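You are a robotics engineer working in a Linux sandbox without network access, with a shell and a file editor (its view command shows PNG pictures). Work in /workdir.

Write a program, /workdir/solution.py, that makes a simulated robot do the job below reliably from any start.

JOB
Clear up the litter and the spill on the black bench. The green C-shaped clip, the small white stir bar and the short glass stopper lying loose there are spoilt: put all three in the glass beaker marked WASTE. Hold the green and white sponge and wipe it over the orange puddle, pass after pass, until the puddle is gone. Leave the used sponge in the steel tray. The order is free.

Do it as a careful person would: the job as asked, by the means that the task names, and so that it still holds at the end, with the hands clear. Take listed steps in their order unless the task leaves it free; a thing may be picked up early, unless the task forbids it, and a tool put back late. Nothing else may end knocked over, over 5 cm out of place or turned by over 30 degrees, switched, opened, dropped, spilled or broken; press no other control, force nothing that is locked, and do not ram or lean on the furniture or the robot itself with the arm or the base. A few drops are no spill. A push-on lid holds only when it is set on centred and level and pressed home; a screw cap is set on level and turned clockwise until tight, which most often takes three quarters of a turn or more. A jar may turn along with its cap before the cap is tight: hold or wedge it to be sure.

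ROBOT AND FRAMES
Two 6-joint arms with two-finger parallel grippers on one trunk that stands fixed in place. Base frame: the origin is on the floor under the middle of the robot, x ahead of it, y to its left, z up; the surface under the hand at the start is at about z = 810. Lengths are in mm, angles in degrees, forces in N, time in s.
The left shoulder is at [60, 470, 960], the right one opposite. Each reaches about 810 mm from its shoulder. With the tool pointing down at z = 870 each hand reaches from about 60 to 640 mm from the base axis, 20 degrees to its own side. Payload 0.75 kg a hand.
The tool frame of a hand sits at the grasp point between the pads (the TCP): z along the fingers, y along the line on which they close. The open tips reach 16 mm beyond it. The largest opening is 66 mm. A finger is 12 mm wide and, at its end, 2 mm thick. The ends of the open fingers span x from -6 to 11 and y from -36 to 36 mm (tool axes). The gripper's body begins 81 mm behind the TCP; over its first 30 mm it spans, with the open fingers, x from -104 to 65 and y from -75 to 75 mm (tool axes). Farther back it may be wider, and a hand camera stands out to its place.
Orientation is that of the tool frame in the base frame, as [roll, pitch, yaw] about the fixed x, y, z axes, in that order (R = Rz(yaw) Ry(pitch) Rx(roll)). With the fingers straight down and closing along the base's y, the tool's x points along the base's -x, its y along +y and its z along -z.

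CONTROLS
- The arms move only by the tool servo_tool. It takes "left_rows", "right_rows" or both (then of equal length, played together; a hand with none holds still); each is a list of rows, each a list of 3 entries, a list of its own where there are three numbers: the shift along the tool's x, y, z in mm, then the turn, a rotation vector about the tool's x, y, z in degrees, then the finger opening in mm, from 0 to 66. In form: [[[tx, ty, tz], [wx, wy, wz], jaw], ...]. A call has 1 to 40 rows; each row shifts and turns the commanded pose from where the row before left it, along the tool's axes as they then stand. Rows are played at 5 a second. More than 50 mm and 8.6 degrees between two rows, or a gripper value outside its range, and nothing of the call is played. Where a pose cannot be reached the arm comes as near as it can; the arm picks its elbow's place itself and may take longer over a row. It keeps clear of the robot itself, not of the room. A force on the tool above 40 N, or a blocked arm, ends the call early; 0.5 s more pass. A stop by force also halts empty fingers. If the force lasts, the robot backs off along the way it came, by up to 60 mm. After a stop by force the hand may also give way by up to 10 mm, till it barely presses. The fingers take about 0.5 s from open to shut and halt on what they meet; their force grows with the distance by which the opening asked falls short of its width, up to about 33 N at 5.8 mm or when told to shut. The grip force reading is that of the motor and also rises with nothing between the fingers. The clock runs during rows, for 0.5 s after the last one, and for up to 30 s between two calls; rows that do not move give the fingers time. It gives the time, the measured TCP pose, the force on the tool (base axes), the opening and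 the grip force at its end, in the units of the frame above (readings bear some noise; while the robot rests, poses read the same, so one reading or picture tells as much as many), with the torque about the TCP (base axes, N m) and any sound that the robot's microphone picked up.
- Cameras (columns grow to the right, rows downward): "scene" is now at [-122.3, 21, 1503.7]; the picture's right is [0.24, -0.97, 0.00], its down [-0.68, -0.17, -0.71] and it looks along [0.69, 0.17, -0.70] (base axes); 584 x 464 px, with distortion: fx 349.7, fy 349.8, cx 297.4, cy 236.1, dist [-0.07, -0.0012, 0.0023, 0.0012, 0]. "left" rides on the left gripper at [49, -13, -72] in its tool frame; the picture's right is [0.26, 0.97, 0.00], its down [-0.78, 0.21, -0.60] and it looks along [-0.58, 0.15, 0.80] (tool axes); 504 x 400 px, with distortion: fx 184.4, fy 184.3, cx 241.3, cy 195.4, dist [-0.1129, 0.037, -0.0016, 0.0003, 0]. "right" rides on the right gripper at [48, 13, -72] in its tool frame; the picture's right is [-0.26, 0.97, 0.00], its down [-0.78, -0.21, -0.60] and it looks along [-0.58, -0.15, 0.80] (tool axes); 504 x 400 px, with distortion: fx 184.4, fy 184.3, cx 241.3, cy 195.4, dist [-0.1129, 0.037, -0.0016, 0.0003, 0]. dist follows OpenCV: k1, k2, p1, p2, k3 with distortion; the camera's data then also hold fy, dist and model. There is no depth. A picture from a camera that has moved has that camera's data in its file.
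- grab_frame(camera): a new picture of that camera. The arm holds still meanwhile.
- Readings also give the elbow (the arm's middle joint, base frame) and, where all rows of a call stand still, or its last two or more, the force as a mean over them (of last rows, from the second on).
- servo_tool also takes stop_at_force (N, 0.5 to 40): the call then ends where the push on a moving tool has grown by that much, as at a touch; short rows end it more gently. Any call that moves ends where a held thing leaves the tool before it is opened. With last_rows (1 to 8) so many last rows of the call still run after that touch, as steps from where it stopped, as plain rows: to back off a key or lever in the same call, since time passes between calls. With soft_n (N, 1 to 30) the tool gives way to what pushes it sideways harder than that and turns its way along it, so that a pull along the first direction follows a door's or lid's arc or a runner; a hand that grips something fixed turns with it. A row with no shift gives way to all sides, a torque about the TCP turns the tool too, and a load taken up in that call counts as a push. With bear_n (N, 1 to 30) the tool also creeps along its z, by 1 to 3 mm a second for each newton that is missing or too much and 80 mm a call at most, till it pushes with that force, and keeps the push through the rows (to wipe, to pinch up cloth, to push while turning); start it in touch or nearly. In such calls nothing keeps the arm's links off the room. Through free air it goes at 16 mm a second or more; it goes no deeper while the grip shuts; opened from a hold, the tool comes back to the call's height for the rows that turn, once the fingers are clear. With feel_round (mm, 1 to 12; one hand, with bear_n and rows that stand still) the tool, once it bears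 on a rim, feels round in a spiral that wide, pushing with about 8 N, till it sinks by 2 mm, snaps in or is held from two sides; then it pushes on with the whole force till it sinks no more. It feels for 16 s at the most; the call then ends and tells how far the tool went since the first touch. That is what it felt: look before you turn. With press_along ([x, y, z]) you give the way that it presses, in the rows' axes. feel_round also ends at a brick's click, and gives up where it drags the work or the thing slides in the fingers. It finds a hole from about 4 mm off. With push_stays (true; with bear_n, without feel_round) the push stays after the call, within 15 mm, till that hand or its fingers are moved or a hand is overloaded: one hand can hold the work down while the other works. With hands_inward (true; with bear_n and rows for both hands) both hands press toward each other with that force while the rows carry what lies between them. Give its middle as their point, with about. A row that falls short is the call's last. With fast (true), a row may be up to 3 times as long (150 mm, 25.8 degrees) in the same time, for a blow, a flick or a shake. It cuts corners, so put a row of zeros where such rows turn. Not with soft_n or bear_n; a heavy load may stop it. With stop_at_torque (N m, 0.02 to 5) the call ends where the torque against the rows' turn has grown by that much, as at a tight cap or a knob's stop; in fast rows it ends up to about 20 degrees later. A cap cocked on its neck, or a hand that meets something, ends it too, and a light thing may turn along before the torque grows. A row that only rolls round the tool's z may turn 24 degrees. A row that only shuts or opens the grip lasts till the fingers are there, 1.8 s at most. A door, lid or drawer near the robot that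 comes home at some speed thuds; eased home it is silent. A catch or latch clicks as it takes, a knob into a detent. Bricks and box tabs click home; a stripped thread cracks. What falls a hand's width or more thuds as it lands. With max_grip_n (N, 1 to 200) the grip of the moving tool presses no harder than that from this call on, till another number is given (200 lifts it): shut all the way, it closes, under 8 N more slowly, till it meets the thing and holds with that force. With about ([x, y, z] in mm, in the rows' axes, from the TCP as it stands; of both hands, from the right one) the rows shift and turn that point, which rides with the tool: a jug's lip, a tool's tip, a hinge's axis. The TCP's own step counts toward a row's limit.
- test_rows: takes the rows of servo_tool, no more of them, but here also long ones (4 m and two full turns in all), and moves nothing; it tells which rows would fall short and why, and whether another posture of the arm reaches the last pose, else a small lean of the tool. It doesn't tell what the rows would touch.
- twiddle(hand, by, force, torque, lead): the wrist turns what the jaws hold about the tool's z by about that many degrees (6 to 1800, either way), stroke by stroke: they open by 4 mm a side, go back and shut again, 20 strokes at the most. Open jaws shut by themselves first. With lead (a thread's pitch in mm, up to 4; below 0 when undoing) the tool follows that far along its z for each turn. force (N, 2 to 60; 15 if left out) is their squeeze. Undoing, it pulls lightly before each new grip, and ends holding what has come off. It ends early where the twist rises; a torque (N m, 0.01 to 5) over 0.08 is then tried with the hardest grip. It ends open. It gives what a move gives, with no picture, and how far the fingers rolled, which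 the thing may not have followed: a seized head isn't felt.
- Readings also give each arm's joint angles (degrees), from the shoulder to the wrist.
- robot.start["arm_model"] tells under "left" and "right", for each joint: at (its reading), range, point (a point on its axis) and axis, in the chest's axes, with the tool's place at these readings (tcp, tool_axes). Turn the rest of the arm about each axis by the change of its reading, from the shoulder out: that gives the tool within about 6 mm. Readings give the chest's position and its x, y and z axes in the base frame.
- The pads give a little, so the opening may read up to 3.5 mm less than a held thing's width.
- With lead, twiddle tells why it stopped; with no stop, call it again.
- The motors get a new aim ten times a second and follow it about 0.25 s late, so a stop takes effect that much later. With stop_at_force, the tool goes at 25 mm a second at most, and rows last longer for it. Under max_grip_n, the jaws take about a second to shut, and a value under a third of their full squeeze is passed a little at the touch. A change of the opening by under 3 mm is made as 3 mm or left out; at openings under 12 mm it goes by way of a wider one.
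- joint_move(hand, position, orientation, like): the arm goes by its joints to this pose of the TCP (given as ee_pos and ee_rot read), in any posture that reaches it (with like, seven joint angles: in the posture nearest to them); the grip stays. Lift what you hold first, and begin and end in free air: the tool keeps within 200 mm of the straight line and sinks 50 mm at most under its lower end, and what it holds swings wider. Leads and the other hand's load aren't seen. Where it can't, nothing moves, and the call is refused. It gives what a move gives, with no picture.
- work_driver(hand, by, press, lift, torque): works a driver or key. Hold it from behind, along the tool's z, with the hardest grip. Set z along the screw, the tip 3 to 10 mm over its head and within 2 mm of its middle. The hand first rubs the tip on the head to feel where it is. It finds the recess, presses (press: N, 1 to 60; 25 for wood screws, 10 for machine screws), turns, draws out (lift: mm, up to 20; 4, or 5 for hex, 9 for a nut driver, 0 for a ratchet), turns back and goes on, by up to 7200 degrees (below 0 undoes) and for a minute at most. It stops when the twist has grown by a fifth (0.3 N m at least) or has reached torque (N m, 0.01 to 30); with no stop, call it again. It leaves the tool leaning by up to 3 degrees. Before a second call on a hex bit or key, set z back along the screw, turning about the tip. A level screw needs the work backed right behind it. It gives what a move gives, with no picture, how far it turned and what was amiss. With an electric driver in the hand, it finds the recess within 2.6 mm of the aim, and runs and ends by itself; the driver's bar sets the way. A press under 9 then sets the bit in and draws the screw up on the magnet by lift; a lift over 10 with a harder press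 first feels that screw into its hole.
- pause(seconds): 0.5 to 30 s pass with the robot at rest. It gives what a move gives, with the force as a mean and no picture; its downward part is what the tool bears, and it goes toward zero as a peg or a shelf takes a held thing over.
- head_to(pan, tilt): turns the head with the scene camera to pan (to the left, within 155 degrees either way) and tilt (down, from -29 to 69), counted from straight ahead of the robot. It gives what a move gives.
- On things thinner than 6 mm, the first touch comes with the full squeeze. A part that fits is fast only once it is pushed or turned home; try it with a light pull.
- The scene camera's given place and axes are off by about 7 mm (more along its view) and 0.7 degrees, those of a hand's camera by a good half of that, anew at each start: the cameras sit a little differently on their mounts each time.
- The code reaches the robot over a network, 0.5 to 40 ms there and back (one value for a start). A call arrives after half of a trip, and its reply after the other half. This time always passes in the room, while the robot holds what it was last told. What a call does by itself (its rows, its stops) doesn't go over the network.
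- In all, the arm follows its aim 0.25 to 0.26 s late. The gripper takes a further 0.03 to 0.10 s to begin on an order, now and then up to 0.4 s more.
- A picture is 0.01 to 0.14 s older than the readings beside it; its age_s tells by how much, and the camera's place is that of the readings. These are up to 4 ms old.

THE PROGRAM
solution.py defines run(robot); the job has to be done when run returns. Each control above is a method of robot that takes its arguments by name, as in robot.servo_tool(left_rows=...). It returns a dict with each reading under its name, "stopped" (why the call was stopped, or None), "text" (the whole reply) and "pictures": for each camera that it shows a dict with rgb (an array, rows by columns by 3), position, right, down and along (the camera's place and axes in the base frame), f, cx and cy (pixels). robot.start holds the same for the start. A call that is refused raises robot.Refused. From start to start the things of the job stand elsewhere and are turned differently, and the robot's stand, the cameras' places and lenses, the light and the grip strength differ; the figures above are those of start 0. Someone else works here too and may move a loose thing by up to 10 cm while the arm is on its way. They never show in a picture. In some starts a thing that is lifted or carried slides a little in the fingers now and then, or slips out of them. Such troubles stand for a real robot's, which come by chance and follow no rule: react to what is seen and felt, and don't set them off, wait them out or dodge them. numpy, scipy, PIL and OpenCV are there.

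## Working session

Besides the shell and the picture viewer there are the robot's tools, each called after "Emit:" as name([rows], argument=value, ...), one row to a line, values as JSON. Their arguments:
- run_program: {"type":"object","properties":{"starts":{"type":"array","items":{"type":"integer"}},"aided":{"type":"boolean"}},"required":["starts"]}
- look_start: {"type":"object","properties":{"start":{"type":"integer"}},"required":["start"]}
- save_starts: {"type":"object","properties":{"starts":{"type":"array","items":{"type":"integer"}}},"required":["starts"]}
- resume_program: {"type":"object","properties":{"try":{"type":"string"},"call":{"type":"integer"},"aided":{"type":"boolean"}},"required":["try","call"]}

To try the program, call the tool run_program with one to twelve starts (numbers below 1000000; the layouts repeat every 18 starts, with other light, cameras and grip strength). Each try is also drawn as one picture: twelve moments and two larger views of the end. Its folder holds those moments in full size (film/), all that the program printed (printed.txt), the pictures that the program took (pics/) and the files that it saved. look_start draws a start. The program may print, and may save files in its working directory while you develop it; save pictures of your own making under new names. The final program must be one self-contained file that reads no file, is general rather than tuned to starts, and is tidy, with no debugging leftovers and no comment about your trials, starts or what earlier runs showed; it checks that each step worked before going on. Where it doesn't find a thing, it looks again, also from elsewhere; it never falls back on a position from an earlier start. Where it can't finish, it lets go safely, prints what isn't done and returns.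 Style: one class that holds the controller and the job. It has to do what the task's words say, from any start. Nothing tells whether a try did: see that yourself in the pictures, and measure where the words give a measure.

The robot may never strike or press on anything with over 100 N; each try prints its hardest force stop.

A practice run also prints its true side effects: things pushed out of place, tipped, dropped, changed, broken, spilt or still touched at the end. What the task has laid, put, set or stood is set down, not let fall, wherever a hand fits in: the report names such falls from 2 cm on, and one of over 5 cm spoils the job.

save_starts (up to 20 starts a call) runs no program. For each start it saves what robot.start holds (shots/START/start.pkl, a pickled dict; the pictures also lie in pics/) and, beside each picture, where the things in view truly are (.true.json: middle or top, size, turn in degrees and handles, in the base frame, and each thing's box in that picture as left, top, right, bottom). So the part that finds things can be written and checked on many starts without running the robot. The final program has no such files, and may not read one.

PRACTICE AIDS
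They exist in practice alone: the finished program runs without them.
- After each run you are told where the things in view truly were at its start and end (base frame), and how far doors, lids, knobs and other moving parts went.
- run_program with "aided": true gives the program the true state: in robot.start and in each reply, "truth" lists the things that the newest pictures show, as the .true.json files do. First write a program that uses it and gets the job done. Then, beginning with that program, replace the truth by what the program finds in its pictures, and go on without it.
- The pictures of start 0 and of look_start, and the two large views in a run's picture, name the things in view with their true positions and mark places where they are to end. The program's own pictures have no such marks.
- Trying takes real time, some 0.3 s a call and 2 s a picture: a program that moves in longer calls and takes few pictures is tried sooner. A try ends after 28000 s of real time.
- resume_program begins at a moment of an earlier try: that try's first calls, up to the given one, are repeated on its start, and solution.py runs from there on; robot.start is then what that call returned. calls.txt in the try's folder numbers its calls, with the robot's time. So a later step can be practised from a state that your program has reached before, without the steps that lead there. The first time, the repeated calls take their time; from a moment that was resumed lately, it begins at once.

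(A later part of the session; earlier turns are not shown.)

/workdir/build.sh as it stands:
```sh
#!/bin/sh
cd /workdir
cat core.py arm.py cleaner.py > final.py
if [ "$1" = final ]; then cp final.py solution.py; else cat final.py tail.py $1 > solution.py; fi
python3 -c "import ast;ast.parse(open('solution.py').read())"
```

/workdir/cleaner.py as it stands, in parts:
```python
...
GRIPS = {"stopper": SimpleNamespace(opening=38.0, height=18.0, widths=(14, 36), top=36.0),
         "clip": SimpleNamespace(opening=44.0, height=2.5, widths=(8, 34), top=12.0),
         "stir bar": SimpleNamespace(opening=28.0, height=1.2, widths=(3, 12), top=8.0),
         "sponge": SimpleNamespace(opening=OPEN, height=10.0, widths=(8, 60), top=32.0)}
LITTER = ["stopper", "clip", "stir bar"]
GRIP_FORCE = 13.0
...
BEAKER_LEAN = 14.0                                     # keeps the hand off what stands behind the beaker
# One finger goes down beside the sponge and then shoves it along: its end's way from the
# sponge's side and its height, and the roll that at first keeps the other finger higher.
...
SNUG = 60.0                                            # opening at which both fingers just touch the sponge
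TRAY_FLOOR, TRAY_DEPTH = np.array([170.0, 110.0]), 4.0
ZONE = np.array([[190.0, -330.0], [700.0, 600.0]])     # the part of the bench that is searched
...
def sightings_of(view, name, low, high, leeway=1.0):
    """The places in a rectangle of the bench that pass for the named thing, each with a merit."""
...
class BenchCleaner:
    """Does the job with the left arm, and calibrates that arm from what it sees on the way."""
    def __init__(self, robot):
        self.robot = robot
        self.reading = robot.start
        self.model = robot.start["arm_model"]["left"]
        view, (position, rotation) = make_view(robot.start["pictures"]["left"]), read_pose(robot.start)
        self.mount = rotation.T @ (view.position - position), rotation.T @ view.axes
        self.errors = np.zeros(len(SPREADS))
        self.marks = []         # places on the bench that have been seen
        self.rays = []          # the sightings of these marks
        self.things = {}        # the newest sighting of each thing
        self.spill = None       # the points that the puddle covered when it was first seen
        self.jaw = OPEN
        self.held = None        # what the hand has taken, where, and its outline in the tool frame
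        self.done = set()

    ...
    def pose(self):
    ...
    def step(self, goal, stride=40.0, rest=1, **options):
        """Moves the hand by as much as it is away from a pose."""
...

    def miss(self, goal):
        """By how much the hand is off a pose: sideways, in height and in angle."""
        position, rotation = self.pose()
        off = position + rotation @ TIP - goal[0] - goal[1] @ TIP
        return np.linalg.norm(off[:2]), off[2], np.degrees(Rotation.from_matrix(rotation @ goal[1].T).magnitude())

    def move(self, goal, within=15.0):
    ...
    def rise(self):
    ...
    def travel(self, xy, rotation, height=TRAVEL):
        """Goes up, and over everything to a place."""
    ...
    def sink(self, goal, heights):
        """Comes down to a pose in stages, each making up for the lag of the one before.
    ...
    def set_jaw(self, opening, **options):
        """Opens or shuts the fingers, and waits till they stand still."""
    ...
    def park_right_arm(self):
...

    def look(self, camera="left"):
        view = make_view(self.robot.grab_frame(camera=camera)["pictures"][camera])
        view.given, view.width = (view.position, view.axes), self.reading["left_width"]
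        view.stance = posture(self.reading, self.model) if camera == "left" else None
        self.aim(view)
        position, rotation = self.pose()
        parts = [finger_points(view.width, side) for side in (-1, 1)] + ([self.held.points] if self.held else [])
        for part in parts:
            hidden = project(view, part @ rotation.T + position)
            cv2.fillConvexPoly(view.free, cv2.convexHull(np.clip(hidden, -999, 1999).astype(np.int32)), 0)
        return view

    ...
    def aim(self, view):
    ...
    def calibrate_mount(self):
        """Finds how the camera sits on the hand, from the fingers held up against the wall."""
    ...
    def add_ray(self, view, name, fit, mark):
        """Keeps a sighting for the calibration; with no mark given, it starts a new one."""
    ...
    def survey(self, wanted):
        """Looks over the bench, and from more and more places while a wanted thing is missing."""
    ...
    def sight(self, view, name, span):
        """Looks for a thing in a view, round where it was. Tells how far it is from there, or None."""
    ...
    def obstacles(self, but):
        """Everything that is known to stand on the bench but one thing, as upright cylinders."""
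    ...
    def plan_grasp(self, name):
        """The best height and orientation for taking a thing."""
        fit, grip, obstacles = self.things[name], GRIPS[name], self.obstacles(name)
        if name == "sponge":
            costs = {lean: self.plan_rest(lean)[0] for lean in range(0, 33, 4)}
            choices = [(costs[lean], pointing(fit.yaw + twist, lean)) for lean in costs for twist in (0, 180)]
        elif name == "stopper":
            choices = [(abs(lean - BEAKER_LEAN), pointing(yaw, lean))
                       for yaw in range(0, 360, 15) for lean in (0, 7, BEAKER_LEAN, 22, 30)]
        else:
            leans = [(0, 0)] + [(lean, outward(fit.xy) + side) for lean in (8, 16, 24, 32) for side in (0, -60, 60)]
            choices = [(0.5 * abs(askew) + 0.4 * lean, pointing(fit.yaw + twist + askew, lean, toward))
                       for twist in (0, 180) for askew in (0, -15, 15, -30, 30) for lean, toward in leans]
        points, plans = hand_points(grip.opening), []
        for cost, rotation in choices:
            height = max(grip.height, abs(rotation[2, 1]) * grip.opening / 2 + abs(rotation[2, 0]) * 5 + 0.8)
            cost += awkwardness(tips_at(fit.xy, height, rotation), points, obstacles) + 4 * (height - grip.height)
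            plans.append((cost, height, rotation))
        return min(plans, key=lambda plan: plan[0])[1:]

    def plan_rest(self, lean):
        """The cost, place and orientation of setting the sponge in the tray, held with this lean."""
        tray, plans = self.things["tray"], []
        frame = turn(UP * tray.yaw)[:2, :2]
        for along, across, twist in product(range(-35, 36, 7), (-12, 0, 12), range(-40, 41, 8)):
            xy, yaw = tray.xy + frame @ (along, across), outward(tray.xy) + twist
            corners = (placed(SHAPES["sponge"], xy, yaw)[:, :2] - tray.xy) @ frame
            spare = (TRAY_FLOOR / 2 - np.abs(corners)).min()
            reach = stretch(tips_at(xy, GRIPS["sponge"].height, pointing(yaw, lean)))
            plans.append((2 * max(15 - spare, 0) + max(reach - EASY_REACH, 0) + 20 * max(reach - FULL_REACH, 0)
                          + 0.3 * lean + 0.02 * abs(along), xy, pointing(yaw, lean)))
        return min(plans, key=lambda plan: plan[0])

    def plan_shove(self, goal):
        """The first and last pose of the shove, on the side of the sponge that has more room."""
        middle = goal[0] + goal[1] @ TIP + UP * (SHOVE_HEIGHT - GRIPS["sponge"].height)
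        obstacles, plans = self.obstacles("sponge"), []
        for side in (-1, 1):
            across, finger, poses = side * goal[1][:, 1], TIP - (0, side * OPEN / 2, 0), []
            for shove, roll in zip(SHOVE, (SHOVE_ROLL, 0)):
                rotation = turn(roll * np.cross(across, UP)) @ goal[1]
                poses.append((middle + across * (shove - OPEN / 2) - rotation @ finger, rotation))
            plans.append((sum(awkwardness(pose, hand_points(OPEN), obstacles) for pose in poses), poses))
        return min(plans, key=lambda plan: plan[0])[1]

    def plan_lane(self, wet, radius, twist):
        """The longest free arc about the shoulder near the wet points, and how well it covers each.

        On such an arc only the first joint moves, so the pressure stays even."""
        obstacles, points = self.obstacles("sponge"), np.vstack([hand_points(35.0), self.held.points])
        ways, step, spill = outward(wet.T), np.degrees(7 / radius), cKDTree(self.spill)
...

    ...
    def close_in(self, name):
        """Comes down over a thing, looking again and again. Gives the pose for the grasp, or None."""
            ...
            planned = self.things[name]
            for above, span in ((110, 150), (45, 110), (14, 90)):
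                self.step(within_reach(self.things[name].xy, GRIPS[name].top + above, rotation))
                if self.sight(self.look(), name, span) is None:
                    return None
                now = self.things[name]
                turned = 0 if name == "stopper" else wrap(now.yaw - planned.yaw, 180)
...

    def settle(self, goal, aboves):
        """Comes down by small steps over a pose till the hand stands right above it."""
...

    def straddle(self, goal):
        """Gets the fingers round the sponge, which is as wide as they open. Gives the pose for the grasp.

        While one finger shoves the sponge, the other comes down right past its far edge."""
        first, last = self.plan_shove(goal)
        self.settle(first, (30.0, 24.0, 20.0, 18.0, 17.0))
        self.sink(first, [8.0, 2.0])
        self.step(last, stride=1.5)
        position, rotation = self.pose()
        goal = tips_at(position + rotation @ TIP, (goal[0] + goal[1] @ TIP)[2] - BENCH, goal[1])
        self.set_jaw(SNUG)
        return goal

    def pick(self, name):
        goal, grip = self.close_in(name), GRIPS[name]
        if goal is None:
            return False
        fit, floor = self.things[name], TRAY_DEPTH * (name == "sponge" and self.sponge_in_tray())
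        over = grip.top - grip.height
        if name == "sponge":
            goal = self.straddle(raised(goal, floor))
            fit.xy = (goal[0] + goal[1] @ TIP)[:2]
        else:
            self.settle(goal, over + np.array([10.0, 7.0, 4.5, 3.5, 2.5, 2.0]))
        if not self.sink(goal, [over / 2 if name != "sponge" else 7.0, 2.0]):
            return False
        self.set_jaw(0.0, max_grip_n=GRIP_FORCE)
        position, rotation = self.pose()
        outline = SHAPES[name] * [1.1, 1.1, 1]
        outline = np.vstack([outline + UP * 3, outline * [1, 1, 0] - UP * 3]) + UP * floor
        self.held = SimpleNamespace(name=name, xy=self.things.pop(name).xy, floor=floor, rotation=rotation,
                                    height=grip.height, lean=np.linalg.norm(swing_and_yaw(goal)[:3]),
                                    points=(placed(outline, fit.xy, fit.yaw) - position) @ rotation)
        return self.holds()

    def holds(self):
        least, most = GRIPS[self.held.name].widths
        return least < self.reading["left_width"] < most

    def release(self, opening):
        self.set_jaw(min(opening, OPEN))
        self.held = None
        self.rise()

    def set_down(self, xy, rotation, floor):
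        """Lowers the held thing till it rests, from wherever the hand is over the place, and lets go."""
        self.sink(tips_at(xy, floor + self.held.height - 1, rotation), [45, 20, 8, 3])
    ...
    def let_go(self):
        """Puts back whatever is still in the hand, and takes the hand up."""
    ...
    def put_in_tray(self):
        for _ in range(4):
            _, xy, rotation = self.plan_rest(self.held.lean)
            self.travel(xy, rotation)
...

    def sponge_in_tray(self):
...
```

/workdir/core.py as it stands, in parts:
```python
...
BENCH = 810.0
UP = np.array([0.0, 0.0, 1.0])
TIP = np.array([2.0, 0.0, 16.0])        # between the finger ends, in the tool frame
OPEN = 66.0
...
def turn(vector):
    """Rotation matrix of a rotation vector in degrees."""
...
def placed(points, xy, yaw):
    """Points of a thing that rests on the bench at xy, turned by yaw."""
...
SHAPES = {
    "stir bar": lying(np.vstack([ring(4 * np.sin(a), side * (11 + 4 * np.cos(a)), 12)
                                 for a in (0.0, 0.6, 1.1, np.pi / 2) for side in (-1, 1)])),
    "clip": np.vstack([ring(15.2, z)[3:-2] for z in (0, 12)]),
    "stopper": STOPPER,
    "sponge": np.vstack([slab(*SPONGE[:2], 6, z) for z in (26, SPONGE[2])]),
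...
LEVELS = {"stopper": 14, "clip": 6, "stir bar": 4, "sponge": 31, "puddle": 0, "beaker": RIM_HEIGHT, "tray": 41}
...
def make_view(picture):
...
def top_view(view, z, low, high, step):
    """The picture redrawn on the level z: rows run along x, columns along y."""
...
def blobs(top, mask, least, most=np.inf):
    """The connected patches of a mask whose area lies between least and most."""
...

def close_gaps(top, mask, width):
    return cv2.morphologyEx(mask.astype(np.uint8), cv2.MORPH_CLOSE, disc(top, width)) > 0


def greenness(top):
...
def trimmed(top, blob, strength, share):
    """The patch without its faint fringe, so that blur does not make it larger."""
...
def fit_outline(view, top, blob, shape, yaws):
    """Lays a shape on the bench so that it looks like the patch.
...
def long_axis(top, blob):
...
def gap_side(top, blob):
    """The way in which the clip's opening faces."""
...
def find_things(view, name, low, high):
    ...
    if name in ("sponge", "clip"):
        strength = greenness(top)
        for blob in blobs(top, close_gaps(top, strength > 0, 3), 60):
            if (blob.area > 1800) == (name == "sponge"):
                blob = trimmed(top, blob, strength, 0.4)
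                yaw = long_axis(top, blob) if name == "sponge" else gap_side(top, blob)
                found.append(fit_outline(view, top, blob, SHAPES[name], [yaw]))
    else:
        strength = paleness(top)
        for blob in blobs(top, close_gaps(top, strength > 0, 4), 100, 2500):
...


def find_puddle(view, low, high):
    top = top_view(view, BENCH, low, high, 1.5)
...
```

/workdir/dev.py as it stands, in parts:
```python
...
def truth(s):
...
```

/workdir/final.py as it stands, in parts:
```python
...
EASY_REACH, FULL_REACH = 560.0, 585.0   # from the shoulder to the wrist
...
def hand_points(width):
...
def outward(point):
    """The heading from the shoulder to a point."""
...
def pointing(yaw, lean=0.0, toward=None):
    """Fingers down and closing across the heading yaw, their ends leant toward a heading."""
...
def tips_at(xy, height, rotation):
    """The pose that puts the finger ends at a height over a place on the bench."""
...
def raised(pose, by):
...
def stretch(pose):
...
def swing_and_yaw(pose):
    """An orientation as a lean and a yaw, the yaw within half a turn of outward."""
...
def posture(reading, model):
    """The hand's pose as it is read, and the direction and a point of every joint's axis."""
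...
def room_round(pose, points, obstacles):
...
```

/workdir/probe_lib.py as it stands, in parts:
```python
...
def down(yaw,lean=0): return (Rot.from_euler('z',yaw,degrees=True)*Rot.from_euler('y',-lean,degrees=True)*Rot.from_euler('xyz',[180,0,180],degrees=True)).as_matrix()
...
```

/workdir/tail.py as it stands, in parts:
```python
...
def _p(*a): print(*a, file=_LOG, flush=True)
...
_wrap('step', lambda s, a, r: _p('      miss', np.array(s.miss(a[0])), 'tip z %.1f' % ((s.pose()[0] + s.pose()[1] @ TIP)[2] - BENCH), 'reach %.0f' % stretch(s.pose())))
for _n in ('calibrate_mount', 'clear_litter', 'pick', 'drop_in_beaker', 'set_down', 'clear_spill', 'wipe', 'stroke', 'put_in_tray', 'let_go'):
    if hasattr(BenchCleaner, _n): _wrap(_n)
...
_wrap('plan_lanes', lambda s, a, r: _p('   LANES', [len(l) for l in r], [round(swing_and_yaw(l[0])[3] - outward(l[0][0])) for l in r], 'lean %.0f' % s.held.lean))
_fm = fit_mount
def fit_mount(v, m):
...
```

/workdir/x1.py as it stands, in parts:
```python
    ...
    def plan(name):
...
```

```bash
cd /workdir && cat > wd.py <<'E'
import pickle,glob,numpy as np,collections
for r in sorted(glob.glob('runs/01[0-4]_*')):
    try:L=pickle.load(open(r+'/log.pkl','rb'))
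    except Exception as e: continue
    ws=[c['left_width'] for n,k,c in L if n=='servo_tool' and 'left_rows' in k and k['left_rows'][-1][2]==66 and c['left_width']>63]
    ev=[]
    prev=None
    for i,(n,k,c) in enumerate(L):
        if n=='servo_tool' and 'left_rows' in k and k['left_rows'][-1][2]==66:
            t=[t for t in c.get('truth',[]) if t['name']=='sponge']
            if t and t[0]['top_z']>862: ev.append((i,c['left_width'],t[0]['top_z']))
    print(r,'w %.2f sd %.2f min %.1f'%(np.mean(ws),np.std(ws),min(ws)),ev[:8])
E
python3 wd.py; cat sp2.py
```

```text
runs/010_start11 w 66.00 sd 0.00 min 66.0 []
runs/010_start12 w 65.90 sd 0.00 min 65.9 [(175, 65.9, 866.0)]
runs/010_start13 w 65.77 sd 0.18 min 65.5 []
runs/010_start2 w 65.86 sd 0.15 min 65.7 []
runs/010_start4 w 65.82 sd 0.10 min 65.7 []
runs/010_start5 w 65.90 sd 0.00 min 65.9 [(190, 65.9, 880.0), (240, 65.9, 879.0), (241, 65.9, 879.0), (242, 65.9, 879.0), (243, 65.9, 879.0), (244, 65.9, 879.0), (246, 65.9, 879.0), (248, 65.9, 879.0)]
runs/010_start6 w 65.79 sd 0.18 min 65.5 []
runs/010_start7 w 65.87 sd 0.13 min 65.8 [(113, 65.8, 864.0), (263, 65.8, 868.0), (264, 65.8, 915.0), (265, 65.8, 1038.0), (266, 65.8, 1107.0), (267, 65.8, 1121.0), (269, 65.8, 1106.0), (271, 65.8, 1045.0)]
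runs/010_start9 w 65.81 sd 0.10 min 65.7 []
runs/011_start10 w 65.83 sd 0.20 min 65.6 [(141, 65.6, 878.0), (205, 66.0, 879.0), (206, 66.0, 879.0), (207, 66.0, 879.0), (208, 66.0, 879.0), (209, 66.0, 879.0), (211, 66.0, 879.0), (213, 66.0, 879.0)]
runs/011_start13 w 65.79 sd 0.21 min 65.5 []
runs/011_start14 w 66.00 sd 0.00 min 66.0 []
runs/011_start15 w 66.00 sd 0.00 min 66.0 []
runs/011_start16 w 65.95 sd 0.09 min 65.8 []
runs/011_start17 w 65.92 sd 0.13 min 65.7 []
runs/011_start5 w 65.73 sd 0.15 min 65.6 []
runs/011_start7 w 65.93 sd 0.15 min 65.8 []
runs/012_start10 w 65.96 sd 0.13 min 65.3 [(118, 65.6, 922.0), (119, 65.6, 1023.0)]
runs/012_start17 w 65.89 sd 0.17 min 65.1 [(93, 65.7, 892.0)]
runs/012_start7 w 66.07 sd 0.17 min 65.1 [(67, 66.1, 875.0)]
runs/013_start17 w 65.92 sd 0.13 min 65.7 []
runs/013_start7 w 66.02 sd 0.13 min 65.8 [(48, 65.8, 863.0)]
runs/014_start13 w 66.10 sd 0.00 min 66.1 []
runs/014_start17 w 66.00 sd 0.00 min 66.0 [(114, 66.0, 874.0), (115, 66.0, 877.0), (116, 66.0, 867.0)]
runs/014_start7 w 66.10 sd 0.00 min 66.1 []
import pickle,glob,sys,re,numpy as np
from final import *
np.set_printoptions(suppress=True,linewidth=220,precision=1)
r=glob.glob('runs/%s*'%sys.argv[1])[0];L=pickle.load(open(r+'/log.pkl','rb'));txt=re.sub(r'\n +miss',' miss',open(r+'/log.txt').read())
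for n in range(int(sys.argv[2]),int(sys.argv[3])+1):
    c=L[n][2];t=[t for t in c.get('truth',[]) if t['name']=='sponge']
    if L[n][0]!='servo_tool': continue
    p,R=read_pose(c);m=re.search(r'#%d t.*?(miss.*)?\n'%n,txt).group(1) or ''
    y=R[:,1]*[1,1,0];y/=np.linalg.norm(y);tip=p+R@TIP
    s='' if not t else 'across %.1f along %.1f z %.0f top %.0f'%((t[0]['centre']-tip)@y,(t[0]['centre']-tip)@np.cross(y,UP),t[0]['centre'][2]-810,t[0]['top_z']-810)
    print(n,len(L[n][1].get('left_rows',[])),'roll %.1f'%np.degrees(np.arcsin(R[2,1])),'w',c['left_width'],c['left_finger_force'],s,re.sub(' +',' ',m))
```

```bash
cd /workdir && python3 sp2.py 010_start7 255 275; python3 sp2.py 012_start10 108 122; ls runs/010_start7/pics | tail -12 | tr '\n' ' '; ls runs/012_start10/pics | tail -8 | tr '\n' ' '; python3 - <<'E'
import pickle
for r,a,b in (('010_start7',260,266),('012_start10',114,120)):
    L=pickle.load(open('runs/%s/log.pkl'%r,'rb'))
    for n in range(a,b): print(n,[t for t in L[n][2].get('truth',[]) if t['name']=='sponge'])
E
```

```text
256 4 roll 3.3 w 19.6 12.2 across 1.9 along -4.7 z 116 top 155 miss [1.4 3.2 0.3] tip z 93.2 reach 574
258 4 roll 3.5 w 19.6 12.7 across 3.2 along -5.3 z 82 top 121 miss [2.2 2.4 0.7] tip z 59.4 reach 567
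259 3 roll 2.4 w 19.6 12.0 across 3.1 along -4.1 z 55 top 93 miss [3.6 0.1 0.6] tip z 32.1 reach 564
260 2 roll 2.8 w 19.6 12.4 across 3.0 along -4.0 z 43 top 82 miss [0.9 0.7 0.2] tip z 20.7 reach 562
261 2 roll 3.1 w 19.6 12.7 across 2.8 along -4.3 z 38 top 77 miss [1.6 0.3 0.2] tip z 15.3 reach 561
262 2 roll 3.1 w 19.6 12.8 across 3.0 along -4.4 z 35 top 74 miss [1.7 0.3 0.2] tip z 12.3 reach 560
263 3 roll 3.0 w 65.8 0.7 across 3.3 along -2.5 z 31 top 58 
264 5 roll 1.9 w 65.8 0.2 across 2.6 along -1.9 z 76 top 105 miss [ 6.5 -34.1 3. ] tip z 55.9 reach 570
265 4 roll 5.3 w 65.8 0.6 across 2.8 along -6.5 z 197 top 228 miss [0.8 2.2 0.5] tip z 177.2 reach 570
266 18 roll -2.4 w 65.8 1.2 across -2.0 along 8.9 z 257 top 297 miss [ 4.7 -8.6 6.1] tip z 241.4 reach 383
267 2 roll 2.8 w 65.8 0.4 across -3.4 along 8.0 z 268 top 311 miss [6.2 2.3 1. ] tip z 252.3 reach 395
269 8 roll 3.2 w 65.8 0.4 across 0.4 along 7.1 z 251 top 296 miss [5.5 0.5 1.9] tip z 235.5 reach 510
271 8 roll 2.1 w 65.8 0.6 across -0.9 along 8.3 z 191 top 235 miss [ 2.1 -0. 1.2] tip z 175.0 reach 511
273 16 roll 1.4 w 65.8 0.2 across 2.6 along 8.1 z 198 top 243 miss [ 7.2 -12.6 1.2] tip z 182.4 reach 499
275 15 roll 3.6 w 65.8 0.3 across 0.9 along 4.6 z 206 top 248 miss [ 6.7 13.5 0.6] tip z 188.5 reach 566
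108 3 roll 1.1 w 30.8 10.7 across 2.3 along 4.3 z 16 top 32 
109 5 roll -0.5 w 24.9 10.9 across 1.0 along 5.8 z 76 top 96 miss [ 6.3 -10.3 2.3] tip z 79.8 reach 273
110 4 roll 1.3 w 24.6 10.1 across -0.1 along 6.4 z 170 top 191 miss [ 1.3 -0.6 0.7] tip z 174.4 reach 330
111 8 roll 2.0 w 24.6 10.8 across 1.9 along 7.4 z 179 top 199 miss [2.3 7.7 2. ] tip z 182.7 reach 392
112 10 roll 0.7 w 24.6 10.4 across 2.7 along 5.7 z 55 top 75 miss [4.1 4.8 1.2] tip z 58.8 reach 337
113 4 roll 0.1 w 24.6 10.5 across 2.4 along 5.4 z 24 top 44 miss [ 0.7 -1.5 0.2] tip z 27.5 reach 326
114 2 roll 0.3 w 25.1 11.0 across 2.1 along 6.2 z 18 top 35 miss [1.5 0.8 0.2] tip z 17.8 reach 325
115 2 roll 0.5 w 25.3 12.7 across 2.2 along 6.3 z 16 top 33 miss [1.4 0.8 0.5] tip z 12.8 reach 323
116 2 roll 0.2 w 25.5 13.0 across 2.7 along 5.5 z 16 top 33 miss [0.6 1.6 0.2] tip z 10.6 reach 323
117 3 roll -0.6 w 65.6 0.8 across 2.5 along 6.3 z 16 top 32 
118 5 roll -2.6 w 65.6 0.2 across 1.5 along 7.1 z 81 top 112 miss [ 6. -11.1 2.1] tip z 75.2 reach 345
119 4 roll -0.5 w 65.6 0.5 across 0.3 along 7.9 z 181 top 213 miss [0.7 1. 0.3] tip z 176.0 reach 394
307_left.json 307_left.png 309_left.json 309_left.png 311_left.json 311_left.png 313_left.json 313_left.png 316_left.json 316_left.png 318_left.json 318_left.png 107_left.json 107_left.png 109_left.json 109_left.png 111_left.json 111_left.png 143_left.json 143_left.png 260 [{'name': 'sponge', 'centre': [307.0, -132.0, 853.0], 'corners': [[341.0, -168.0, 875.0], [318.0, -82.0, 852.0], [278.0, -93.0, 843.0], [285.0, -178.0, 840.0]], 'top_z': 892.0}]
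261 [{'name': 'sponge', 'centre': [308.0, -131.0, 848.0], 'corners': [[342.0, -167.0, 870.0], [319.0, -81.0, 848.0], [279.0, -92.0, 838.0], [286.0, -177.0, 834.0]], 'top_z': 887.0}]
262 [{'name': 'sponge', 'centre': [308.0, -130.0, 845.0], 'corners': [[342.0, -166.0, 867.0], [318.0, -80.0, 845.0], [278.0, -92.0, 835.0], [286.0, -176.0, 831.0]], 'top_z': 884.0}]
263 [{'name': 'sponge', 'centre': [308.0, -131.0, 841.0], 'corners': [[346.0, -171.0, 842.0], [335.0, -83.0, 842.0], [271.0, -91.0, 840.0], [282.0, -179.0, 840.0]], 'top_z': 868.0}]
264 [{'name': 'sponge', 'centre': [304.0, -127.0, 886.0], 'corners': [[342.0, -168.0, 883.0], [332.0, -79.0, 890.0], [267.0, -86.0, 890.0], [277.0, -175.0, 882.0]], 'top_z': 915.0}]
265 [{'name': 'sponge', 'centre': [308.0, -127.0, 1007.0], 'corners': [[345.0, -167.0, 1014.0], [335.0, -79.0, 1005.0], [270.0, -87.0, 1001.0], [281.0, -176.0, 1010.0]], 'top_z': 1038.0}]
114 [{'name': 'sponge', 'centre': [351.0, 346.0, 828.0], 'corners': [[393.0, 377.0, 815.0], [331.0, 391.0, 820.0], [309.0, 313.0, 815.0], [371.0, 299.0, 816.0]], 'top_z': 845.0}]
115 [{'name': 'sponge', 'centre': [351.0, 346.0, 826.0], 'corners': [[393.0, 377.0, 814.0], [332.0, 391.0, 817.0], [309.0, 312.0, 815.0], [371.0, 299.0, 815.0]], 'top_z': 843.0}]
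116 [{'name': 'sponge', 'centre': [351.0, 347.0, 826.0], 'corners': [[393.0, 378.0, 814.0], [332.0, 392.0, 816.0], [309.0, 312.0, 815.0], [371.0, 299.0, 815.0]], 'top_z': 843.0}]
117 [{'name': 'sponge', 'centre': [349.0, 348.0, 826.0], 'corners': [[390.0, 382.0, 813.0], [333.0, 399.0, 839.0], [307.0, 313.0, 813.0], [365.0, 296.0, 813.0]], 'top_z': 842.0}]
118 [{'name': 'sponge', 'centre': [342.0, 349.0, 891.0], 'corners': [[386.0, 382.0, 896.0], [330.0, 403.0, 891.0], [298.0, 316.0, 885.0], [353.0, 294.0, 890.0]], 'top_z': 922.0}]
119 [{'name': 'sponge', 'centre': [347.0, 349.0, 991.0], 'corners': [[392.0, 381.0, 998.0], [336.0, 403.0, 991.0], [303.0, 316.0, 984.0], [359.0, 294.0, 991.0]], 'top_z': 1023.0}]Traceback (most recent call last):
  File "/workdir/sp2.py", line 6, in <module>
    c=L[n][2];t=[t for t in c.get('truth',[]) if t['name']=='sponge']
      ~^^^
IndexError: list index out of range
```

```bash
cd /workdir && cp cleaner.py cleaner_v1.py && python3 - <<'E'
import re
s=open('core.py').read()
s=s.replace('''        strength = greenness(top)
        for blob in blobs(top, close_gaps(top, strength > 0, 3), 60):
            if (blob.area > 1800) == (name == "sponge"):
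                blob = trimmed(top, blob, strength, 0.4)
                yaw = long_axis(top, blob) if name == "sponge" else gap_side(top, blob)
                found.append(fit_outline(view, top, blob, SHAPES[name], [yaw]))
''','''        strength = greenness(top)
        green = close_gaps(top, strength > 0, 3)
        broad = depth_in(top, depth_in(top, green) < 20) < 27
        for blob in blobs(top, green & (broad == (name == "sponge")), 60):
            blob = trimmed(top, blob, strength, 0.4)
            yaw = long_axis(top, blob) if name == "sponge" else gap_side(top, blob)
            found.append(fit_outline(view, top, blob, SHAPES[name], [yaw]))
''')
s=s.replace('''def close_gaps(top''','''def depth_in(top, mask):
    """How far every point of a mask is from its outside."""
    return cv2.distanceTransform(mask.astype(np.uint8), cv2.DIST_L2, 5) * top.step


def close_gaps(top''')
s=s.replace('''def find_puddle(''','''def find_dents(view, pose):
    """How deep the sponge's long edges are dented at the two fingers of a hand that stands round it."""
    middle, across = (pose[0] + pose[1] @ TIP)[:2], pose[1][:2, 1]
    top = top_view(view, BENCH + LEVELS["sponge"], middle - 70, middle + 70, 0.5)
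    strength = greenness(top)
    green = top.xy[strength > 0.3 * np.percentile(strength, 95)] - middle
    along, aside, dents = green @ (across[1], -across[0]), green @ across, []
    for side in (-1, 1):
        edge = np.array([np.max(side * aside[np.abs(along - at) < 1], initial=0) for at in range(-30, 31, 2)])
        dents.append((np.linspace(edge[0], edge[-1], len(edge)) - edge).max() if edge.all() else np.inf)
    return np.array(dents)


def green_share(view):
    return np.mean(greenness(SimpleNamespace(rgb=cv2.GaussianBlur(view.rgb.astype(np.float32), (0, 0), 1.5))) > 0)


def find_puddle(''')
open('core.py','w').write(s)

s=open('cleaner.py').read()
a=s.index('# One finger goes down beside');b=s.index('TRAY_FLOOR, TRAY_DEPTH')
s=s[:a]+'''SPONGE_LEAN = 16.0                                     # lets the arm reach the tray
DENT = 2.5                                             # a deeper one means that a finger stands on the sponge
'''+s[b:]
a=s.index('    def plan_shove(');b=s.index('    def plan_lane(')
s=s[:a]+s[b:]
s=s.replace('''            costs = {lean: self.plan_rest(lean)[0] for lean in range(0, 33, 4)}
            choices = [(costs[lean], pointing(fit.yaw + twist, lean)) for lean in costs for twist in (0, 180)]
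''','''            choices = [(abs(lean - SPONGE_LEAN), pointing(fit.yaw + twist, lean))
                       for lean in (8, SPONGE_LEAN, 24, 32) for twist in (0, 180)]
''')
a=s.index('    def plan_rest(');b=s.index('    def plan_lane(')
s=s[:a]+'''    def plan_rest(self):
        """The place and orientation for setting the held sponge in the tray, as level as the arm's reach allows."""
        tray, plans = self.things["tray"], []
        frame = turn(UP * tray.yaw)[:2, :2]
        for along, across, twist in product(range(-35, 36, 7), (-12, 0, 12), range(-40, 41, 8)):
            xy, yaw = tray.xy + frame @ (along, across), outward(tray.xy) + twist
            corners = (placed(SHAPES["sponge"], xy, yaw)[:, :2] - tray.xy) @ frame
            spare = (TRAY_FLOOR / 2 - np.abs(corners)).min()
            for tilt in range(0, 21, 4):
                rotation = pointing(yaw, self.held.lean + tilt)
                reach = stretch(tips_at(xy, self.held.height, rotation))
                plans.append((2 * max(15 - spare, 0) + max(reach - EASY_REACH, 0) + 20 * max(reach - FULL_REACH, 0)
                              + 2 * tilt + 0.02 * abs(along), xy, rotation))
        return min(plans, key=lambda plan: plan[0])[1:]

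'''+s[b:]
s=s.replace("_, xy, rotation = self.plan_rest(self.held.lean)","xy, rotation = self.plan_rest()")
s=s.replace('''    def miss(self, goal):''','''    def nudge(self, shift):
        """Shifts the hand and leaves its turn alone, which keeps the finger ends from wandering."""
        position, rotation = self.pose()
        self.step((position + shift, rotation), stride=15.0)

    def lag(self, goal):
        """The way from the finger ends to their place in a pose."""
        position, rotation = self.pose()
        return goal[0] + goal[1] @ TIP - position - rotation @ TIP

    def miss(self, goal):''')
s=s.replace('''        position, rotation = self.pose()
        off = position + rotation @ TIP - goal[0] - goal[1] @ TIP
        return np.linalg.norm(off[:2]), off[2], np.degrees(Rotation.from_matrix(rotation @ goal[1].T).magnitude())
''','''        lag, twist = self.lag(goal), Rotation.from_matrix(self.pose()[1] @ goal[1].T)
        return np.linalg.norm(lag[:2]), -lag[2], np.degrees(twist.magnitude())
''')
s=s.replace('''    def look(self, camera="left"):
        view = make_view(self.robot.grab_frame(camera=camera)["pictures"][camera])
        view.given, view.width = (view.position, view.axes), self.reading["left_width"]
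        view.stance = posture(self.reading, self.model) if camera == "left" else None
        self.aim(view)
''','''    def look(self, camera="left"):
        view = make_view(self.robot.grab_frame(camera=camera)["pictures"][camera])
        view.given, view.width = (view.position, view.axes), self.reading["left_width"]
        view.stance = posture(self.reading, self.model) if camera == "left" else None
        self.aim(view)
''')
a=s.index('    def straddle(');b=s.index('    def holds(')
s=s[:a]+'''    def straddle(self, goal):
        """Gets the fingers down round the sponge, which is nearly as wide as they open.

        A finger that lands on its edge would tip it over, so the hand looks for a dent on the
        way down. If there is one it draws back, and aims farther that way the next time."""
        across, over = goal[1][:, 1], GRIPS["sponge"].top - GRIPS["sponge"].height
        goal = goal[0] + across * self.bias, goal[1]
        for above in (10.0, 8.0):
            self.step(raised(goal, over + above))
        for above in np.linspace(6.5, 3.0, 8):
            aside = self.lag(goal) @ across
            if abs(aside) < 0.5:
                break
            self.nudge(across * aside + UP * min(self.lag(goal)[2] + over + above, 0))
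        for above in (over - 7, over - 14, 0.0):
            self.nudge(UP * (self.lag(goal)[2] + above))
            dents = find_dents(self.look(), self.pose())
            if dents.max() > DENT:
                self.bias = float(np.clip(self.bias + (0.8 if dents[1] > dents[0] else -0.8), -3, 3))
                self.withdraw()
                return False
        return True

    def withdraw(self):
        """Draws the open fingers up off the sponge, and works it loose if it comes along."""
        low, size = self.pose(), green_share(self.look())
        for twist in (7.0, -7.0, 12.0, -12.0, 0.0):
            self.nudge(UP * 45)
            if green_share(self.look()) < 0.85 * size:
                return
            self.sink(low, [12.0])
            for angle, deeper in ((twist, 3.0), (-twist, 5.0), (0.0, 5.0)):
                self.step(tips_at(low[0] + low[1] @ TIP, (low[0] + low[1] @ TIP)[2] - BENCH - deeper,
                                  turn(UP * angle) @ low[1]))

    def reach_round(self, name, floor):
        """Brings the open fingers down on both sides of a thing, and tells whether that worked."""
        over = GRIPS[name].top - GRIPS[name].height
        for _ in range(10):
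            goal = self.close_in(name)
            if goal is None:
                return False
            if name != "sponge":
                self.settle(goal, over + np.array([10.0, 7.0, 4.5, 3.5, 2.5, 2.0]))
                return self.sink(goal, [over / 2, 2.0])
            if self.straddle(raised(goal, floor)):
                return True
        return False

    def pick(self, name):
        floor = TRAY_DEPTH * (name == "sponge" and self.sponge_in_tray())
        if not self.reach_round(name, floor):
            return False
        self.set_jaw(0.0, max_grip_n=GRIP_FORCE)
        fit, (position, rotation) = self.things.pop(name), self.pose()
        outline = SHAPES[name] * [1.1, 1.1, 1]
        outline = np.vstack([outline + UP * 3, outline * [1, 1, 0] - UP * 3]) + UP * floor
        self.held = SimpleNamespace(name=name, xy=fit.xy, floor=floor, rotation=rotation, height=GRIPS[name].height,
                                    lean=np.linalg.norm(swing_and_yaw((position, rotation))[:3]),
                                    points=(placed(outline, fit.xy, fit.yaw) - position) @ rotation)
        return self.holds()

'''+s[b:]
s=s.replace('''        self.set_jaw(min(opening, OPEN))
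        self.held = None
        self.rise()
''','''        self.set_jaw(min(opening, OPEN))
        name, self.held = self.held.name, None
        if name == "sponge":
            self.withdraw()
        self.rise()
''')
s=s.replace('''        self.jaw = OPEN
        self.held = None        #''','''        self.jaw = OPEN
        self.bias = 0.0         # how far to the side the hand aims when it takes the sponge
        self.held = None        #''')
open('cleaner.py','w').write(s)
E
grep -n "free" core.py | head -30
```

```text
119:    free = np.zeros(rgb.shape[:2], np.uint8)
120:    free[2:-2, 2:-2] = 1
121:    return SimpleNamespace(rgb=rgb, free=free, position=np.array(picture["position"], float),
134:    free = cv2.remap(view.free, pixels, None, cv2.INTER_NEAREST)
135:    fringe = cv2.erode(free, np.ones((7, 7), np.uint8), borderValue=0) == 0
136:    return SimpleNamespace(rgb=cv2.GaussianBlur(rgb, (0, 0), 0.9), free=free > 0, fringe=fringe,
154:    count, labels, stats, _ = cv2.connectedComponentsWithStats((mask & top.free).astype(np.uint8))
186:    if not top.free.any():
188:    usual = np.percentile(values[top.free], 40)
190:    bare = top.free & (values < 2.2 * usual + 10)
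194:        bare = top.free & (values < 1.3 * level + 6)
306:    low, usual = np.percentile(tinge[top.free], [10, 50])
315:    bright = (white > 35 + 2 * np.percentile(white[top.free], 25)).astype(np.uint8)
326:    return np.clip((grey - under) / (14 + 0.35 * under), 0, 1) * top.free
```

```bash
cd /workdir && python3 - <<'E'
s=open('cleaner.py').read()
s=s.replace("if green_share(self.look()) < 0.85 * size:","if green_share(self.look()) < max(0.85 * size, 0.05):")
s=s.replace('''                if self.sight(self.look(), name, span) is None:
                    return None
''','''                if self.sight(self.look(), name, span) is None and above < 100:
                    return None
''')
s=s.replace("((110, 150), (45, 110), (14, 90))","((110, 150), (45, 130), (14, 90))")
open('cleaner.py','w').write(s)
s=open('tail.py').read()
s=s.replace("_fm = fit_mount","""_fd = find_dents; _DENTS = []
def find_dents(*a):
    r = _fd(*a); _p('   DENTS', r); _DENTS.append(r); return r
_gs = green_share
def green_share(*a):
    r = _gs(*a); _p('   green %.3f' % r); return r
_fm = fit_mount""")
s=s.replace("'clear_spill', 'wipe',","'straddle', 'withdraw', 'clear_spill', 'wipe',")
open('tail.py','w').write(s)
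E
cat > x5.py <<'E'
def _work(self):
    self.park_right_arm(); self.reading = self.robot.head_to(pan=12, tilt=50)
    self.calibrate_mount(); self.survey(list(LEVELS))
    rng = np.random.default_rng(int(self.robot.start['left_ee_pos'][0] * 10))
    home = self.things['sponge'].xy.copy()
    st = self.straddle
    def straddle(goal):
        n0 = len(self.robot.calls); d0 = len(_DENTS); b = self.bias; es = []; nd = self.nudge
        def nudge(s):
            nd(s); es.append('%.1f@%.0f' % (-self.lag(goal) @ goal[1][:, 1], 10 - self.lag(goal)[2]))
        self.nudge = nudge; r = st(goal); self.nudge = nd
        tops = [t['top_z'] for c in self.robot.calls[n0:] for t in c[2].get('truth', []) if t['name'] == 'sponge']
        print('  ', 'ok' if r else 'NO', 'b%.1f' % b, ' '.join(es), 'd', *['%.0f/%.0f' % tuple(d) for d in _DENTS[d0:]], 'top', int(max(tops) - 842), int(tops[-1] - 842))
        return r
    self.straddle = straddle
    for k in range(6):
        self.bias = 0.0
        ok = self.pick('sponge')
        if not ok: print(k, 'pick failed'); self.let_go(); self.survey(['sponge'])
        if 'sponge' not in self.things and not ok: break
        if not ok: continue
        w = self.reading['left_width']; self.rise(); t = self.robot.truth['sponge']; p, R = self.pose()
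        print(k, 'lean %.0f twist %.0f' % (self.held.lean, swing_and_yaw((p, R))[3] - outward(p)), 'w', w, self.reading['left_width'], 'over tips %.0f %.0f' % (t['centre'][2] - (p + R @ TIP)[2], t['top_z'] - t['centre'][2]))
        if w < 26: self.look(); break
        best = None
        for _ in range(30):
            xy = home + rng.uniform(-25, 25, 2); yaw = outward(xy) + rng.uniform(-100, 100); R = pointing(yaw, self.held.lean)
            room = room_round(tips_at(xy, 10, R), np.vstack([hand_points(66.), self.held.points]), self.obstacles('sponge'))
            if best is None or min(room, 30) > best[0]: best = (min(room, 30), xy, R, yaw)
        _, xy, R, yaw = best
        self.travel(xy, R); self.set_down(xy, R, 0)
        self.things['sponge'] = SimpleNamespace(xy=xy, yaw=yaw, mark=None, view=self.things['tray'].view, ray=None)
        v = self.look(); b = self.things.pop('sponge'); fits = sightings_of(v, 'sponge', xy - 120, xy + 120)
        if not fits: print('lost'); break
        self.add_ray(v, 'sponge', fits[0], None); self.things['sponge'] = fits[0]
    self.done |= {'puddle', 'sponge', *LITTER}
BenchCleaner.work = _work
E
./build.sh x5.py; cat t_scene.py | head -40
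```

```text
from dev import *
import time,sys
N={'joint clip':'clip','stir bar':'stir bar','glass stopper':'stopper','sponge':'sponge'}
stat={}
for s in range(38):
    st=pickle.load(open(f'shots/{s}/start.pkl','rb'));T=truth(s)
    v=make_view(st['pictures']['scene'])
    for n,m in list(N.items())+[('steel tray','tray'),('waste beaker','beaker')]:
        c=np.array(T[n].get('centre',T[n].get('top'))[:2]);t0=time.time()
        if m=='tray':F=find_tray(v,(150,-450),(650,250))
        elif m=='beaker':F=find_beaker(v,(260,0),(720,550))
        else:F=find_things(v,m,(200,-300),(700,600))
        d=stat.setdefault(m,dict(ok=[],bad=[],miss=[],t=0));d['t']+=(time.time()-t0)/38
        hit=False
        for f in F:
            e=np.linalg.norm(f.xy-c)
            row=[s,e,f.grown]+([f.score,f.share] if m=='beaker' else [f.misfit,f.area])+[getattr(f,'peak',0),*f.xy]
            if e<32 and not hit: d['ok'].append(row);hit=True
            else:d['bad'].append(row)
        if not hit:d['miss'].append(s)
np.set_printoptions(precision=2)
for m,d in stat.items():
    o=np.array(d['ok']);print(m,'miss',d['miss'],'t',round(d['t'],2),'false',len(d['bad']));print('  min',o.min(0)[1:6],'med',np.median(o,0)[1:6],'max',o.max(0)[1:6])
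    b=np.array(d['bad'])
    if len(b):
        key=-b[:,3] if m=='beaker' else np.abs(b[:,2]-np.median(o[:,2]))/2+b[:,3]
        print(b[np.argsort(key)[:4]])
        if m=='beaker':print(o[np.argsort(o[:,3])[:4]])
```

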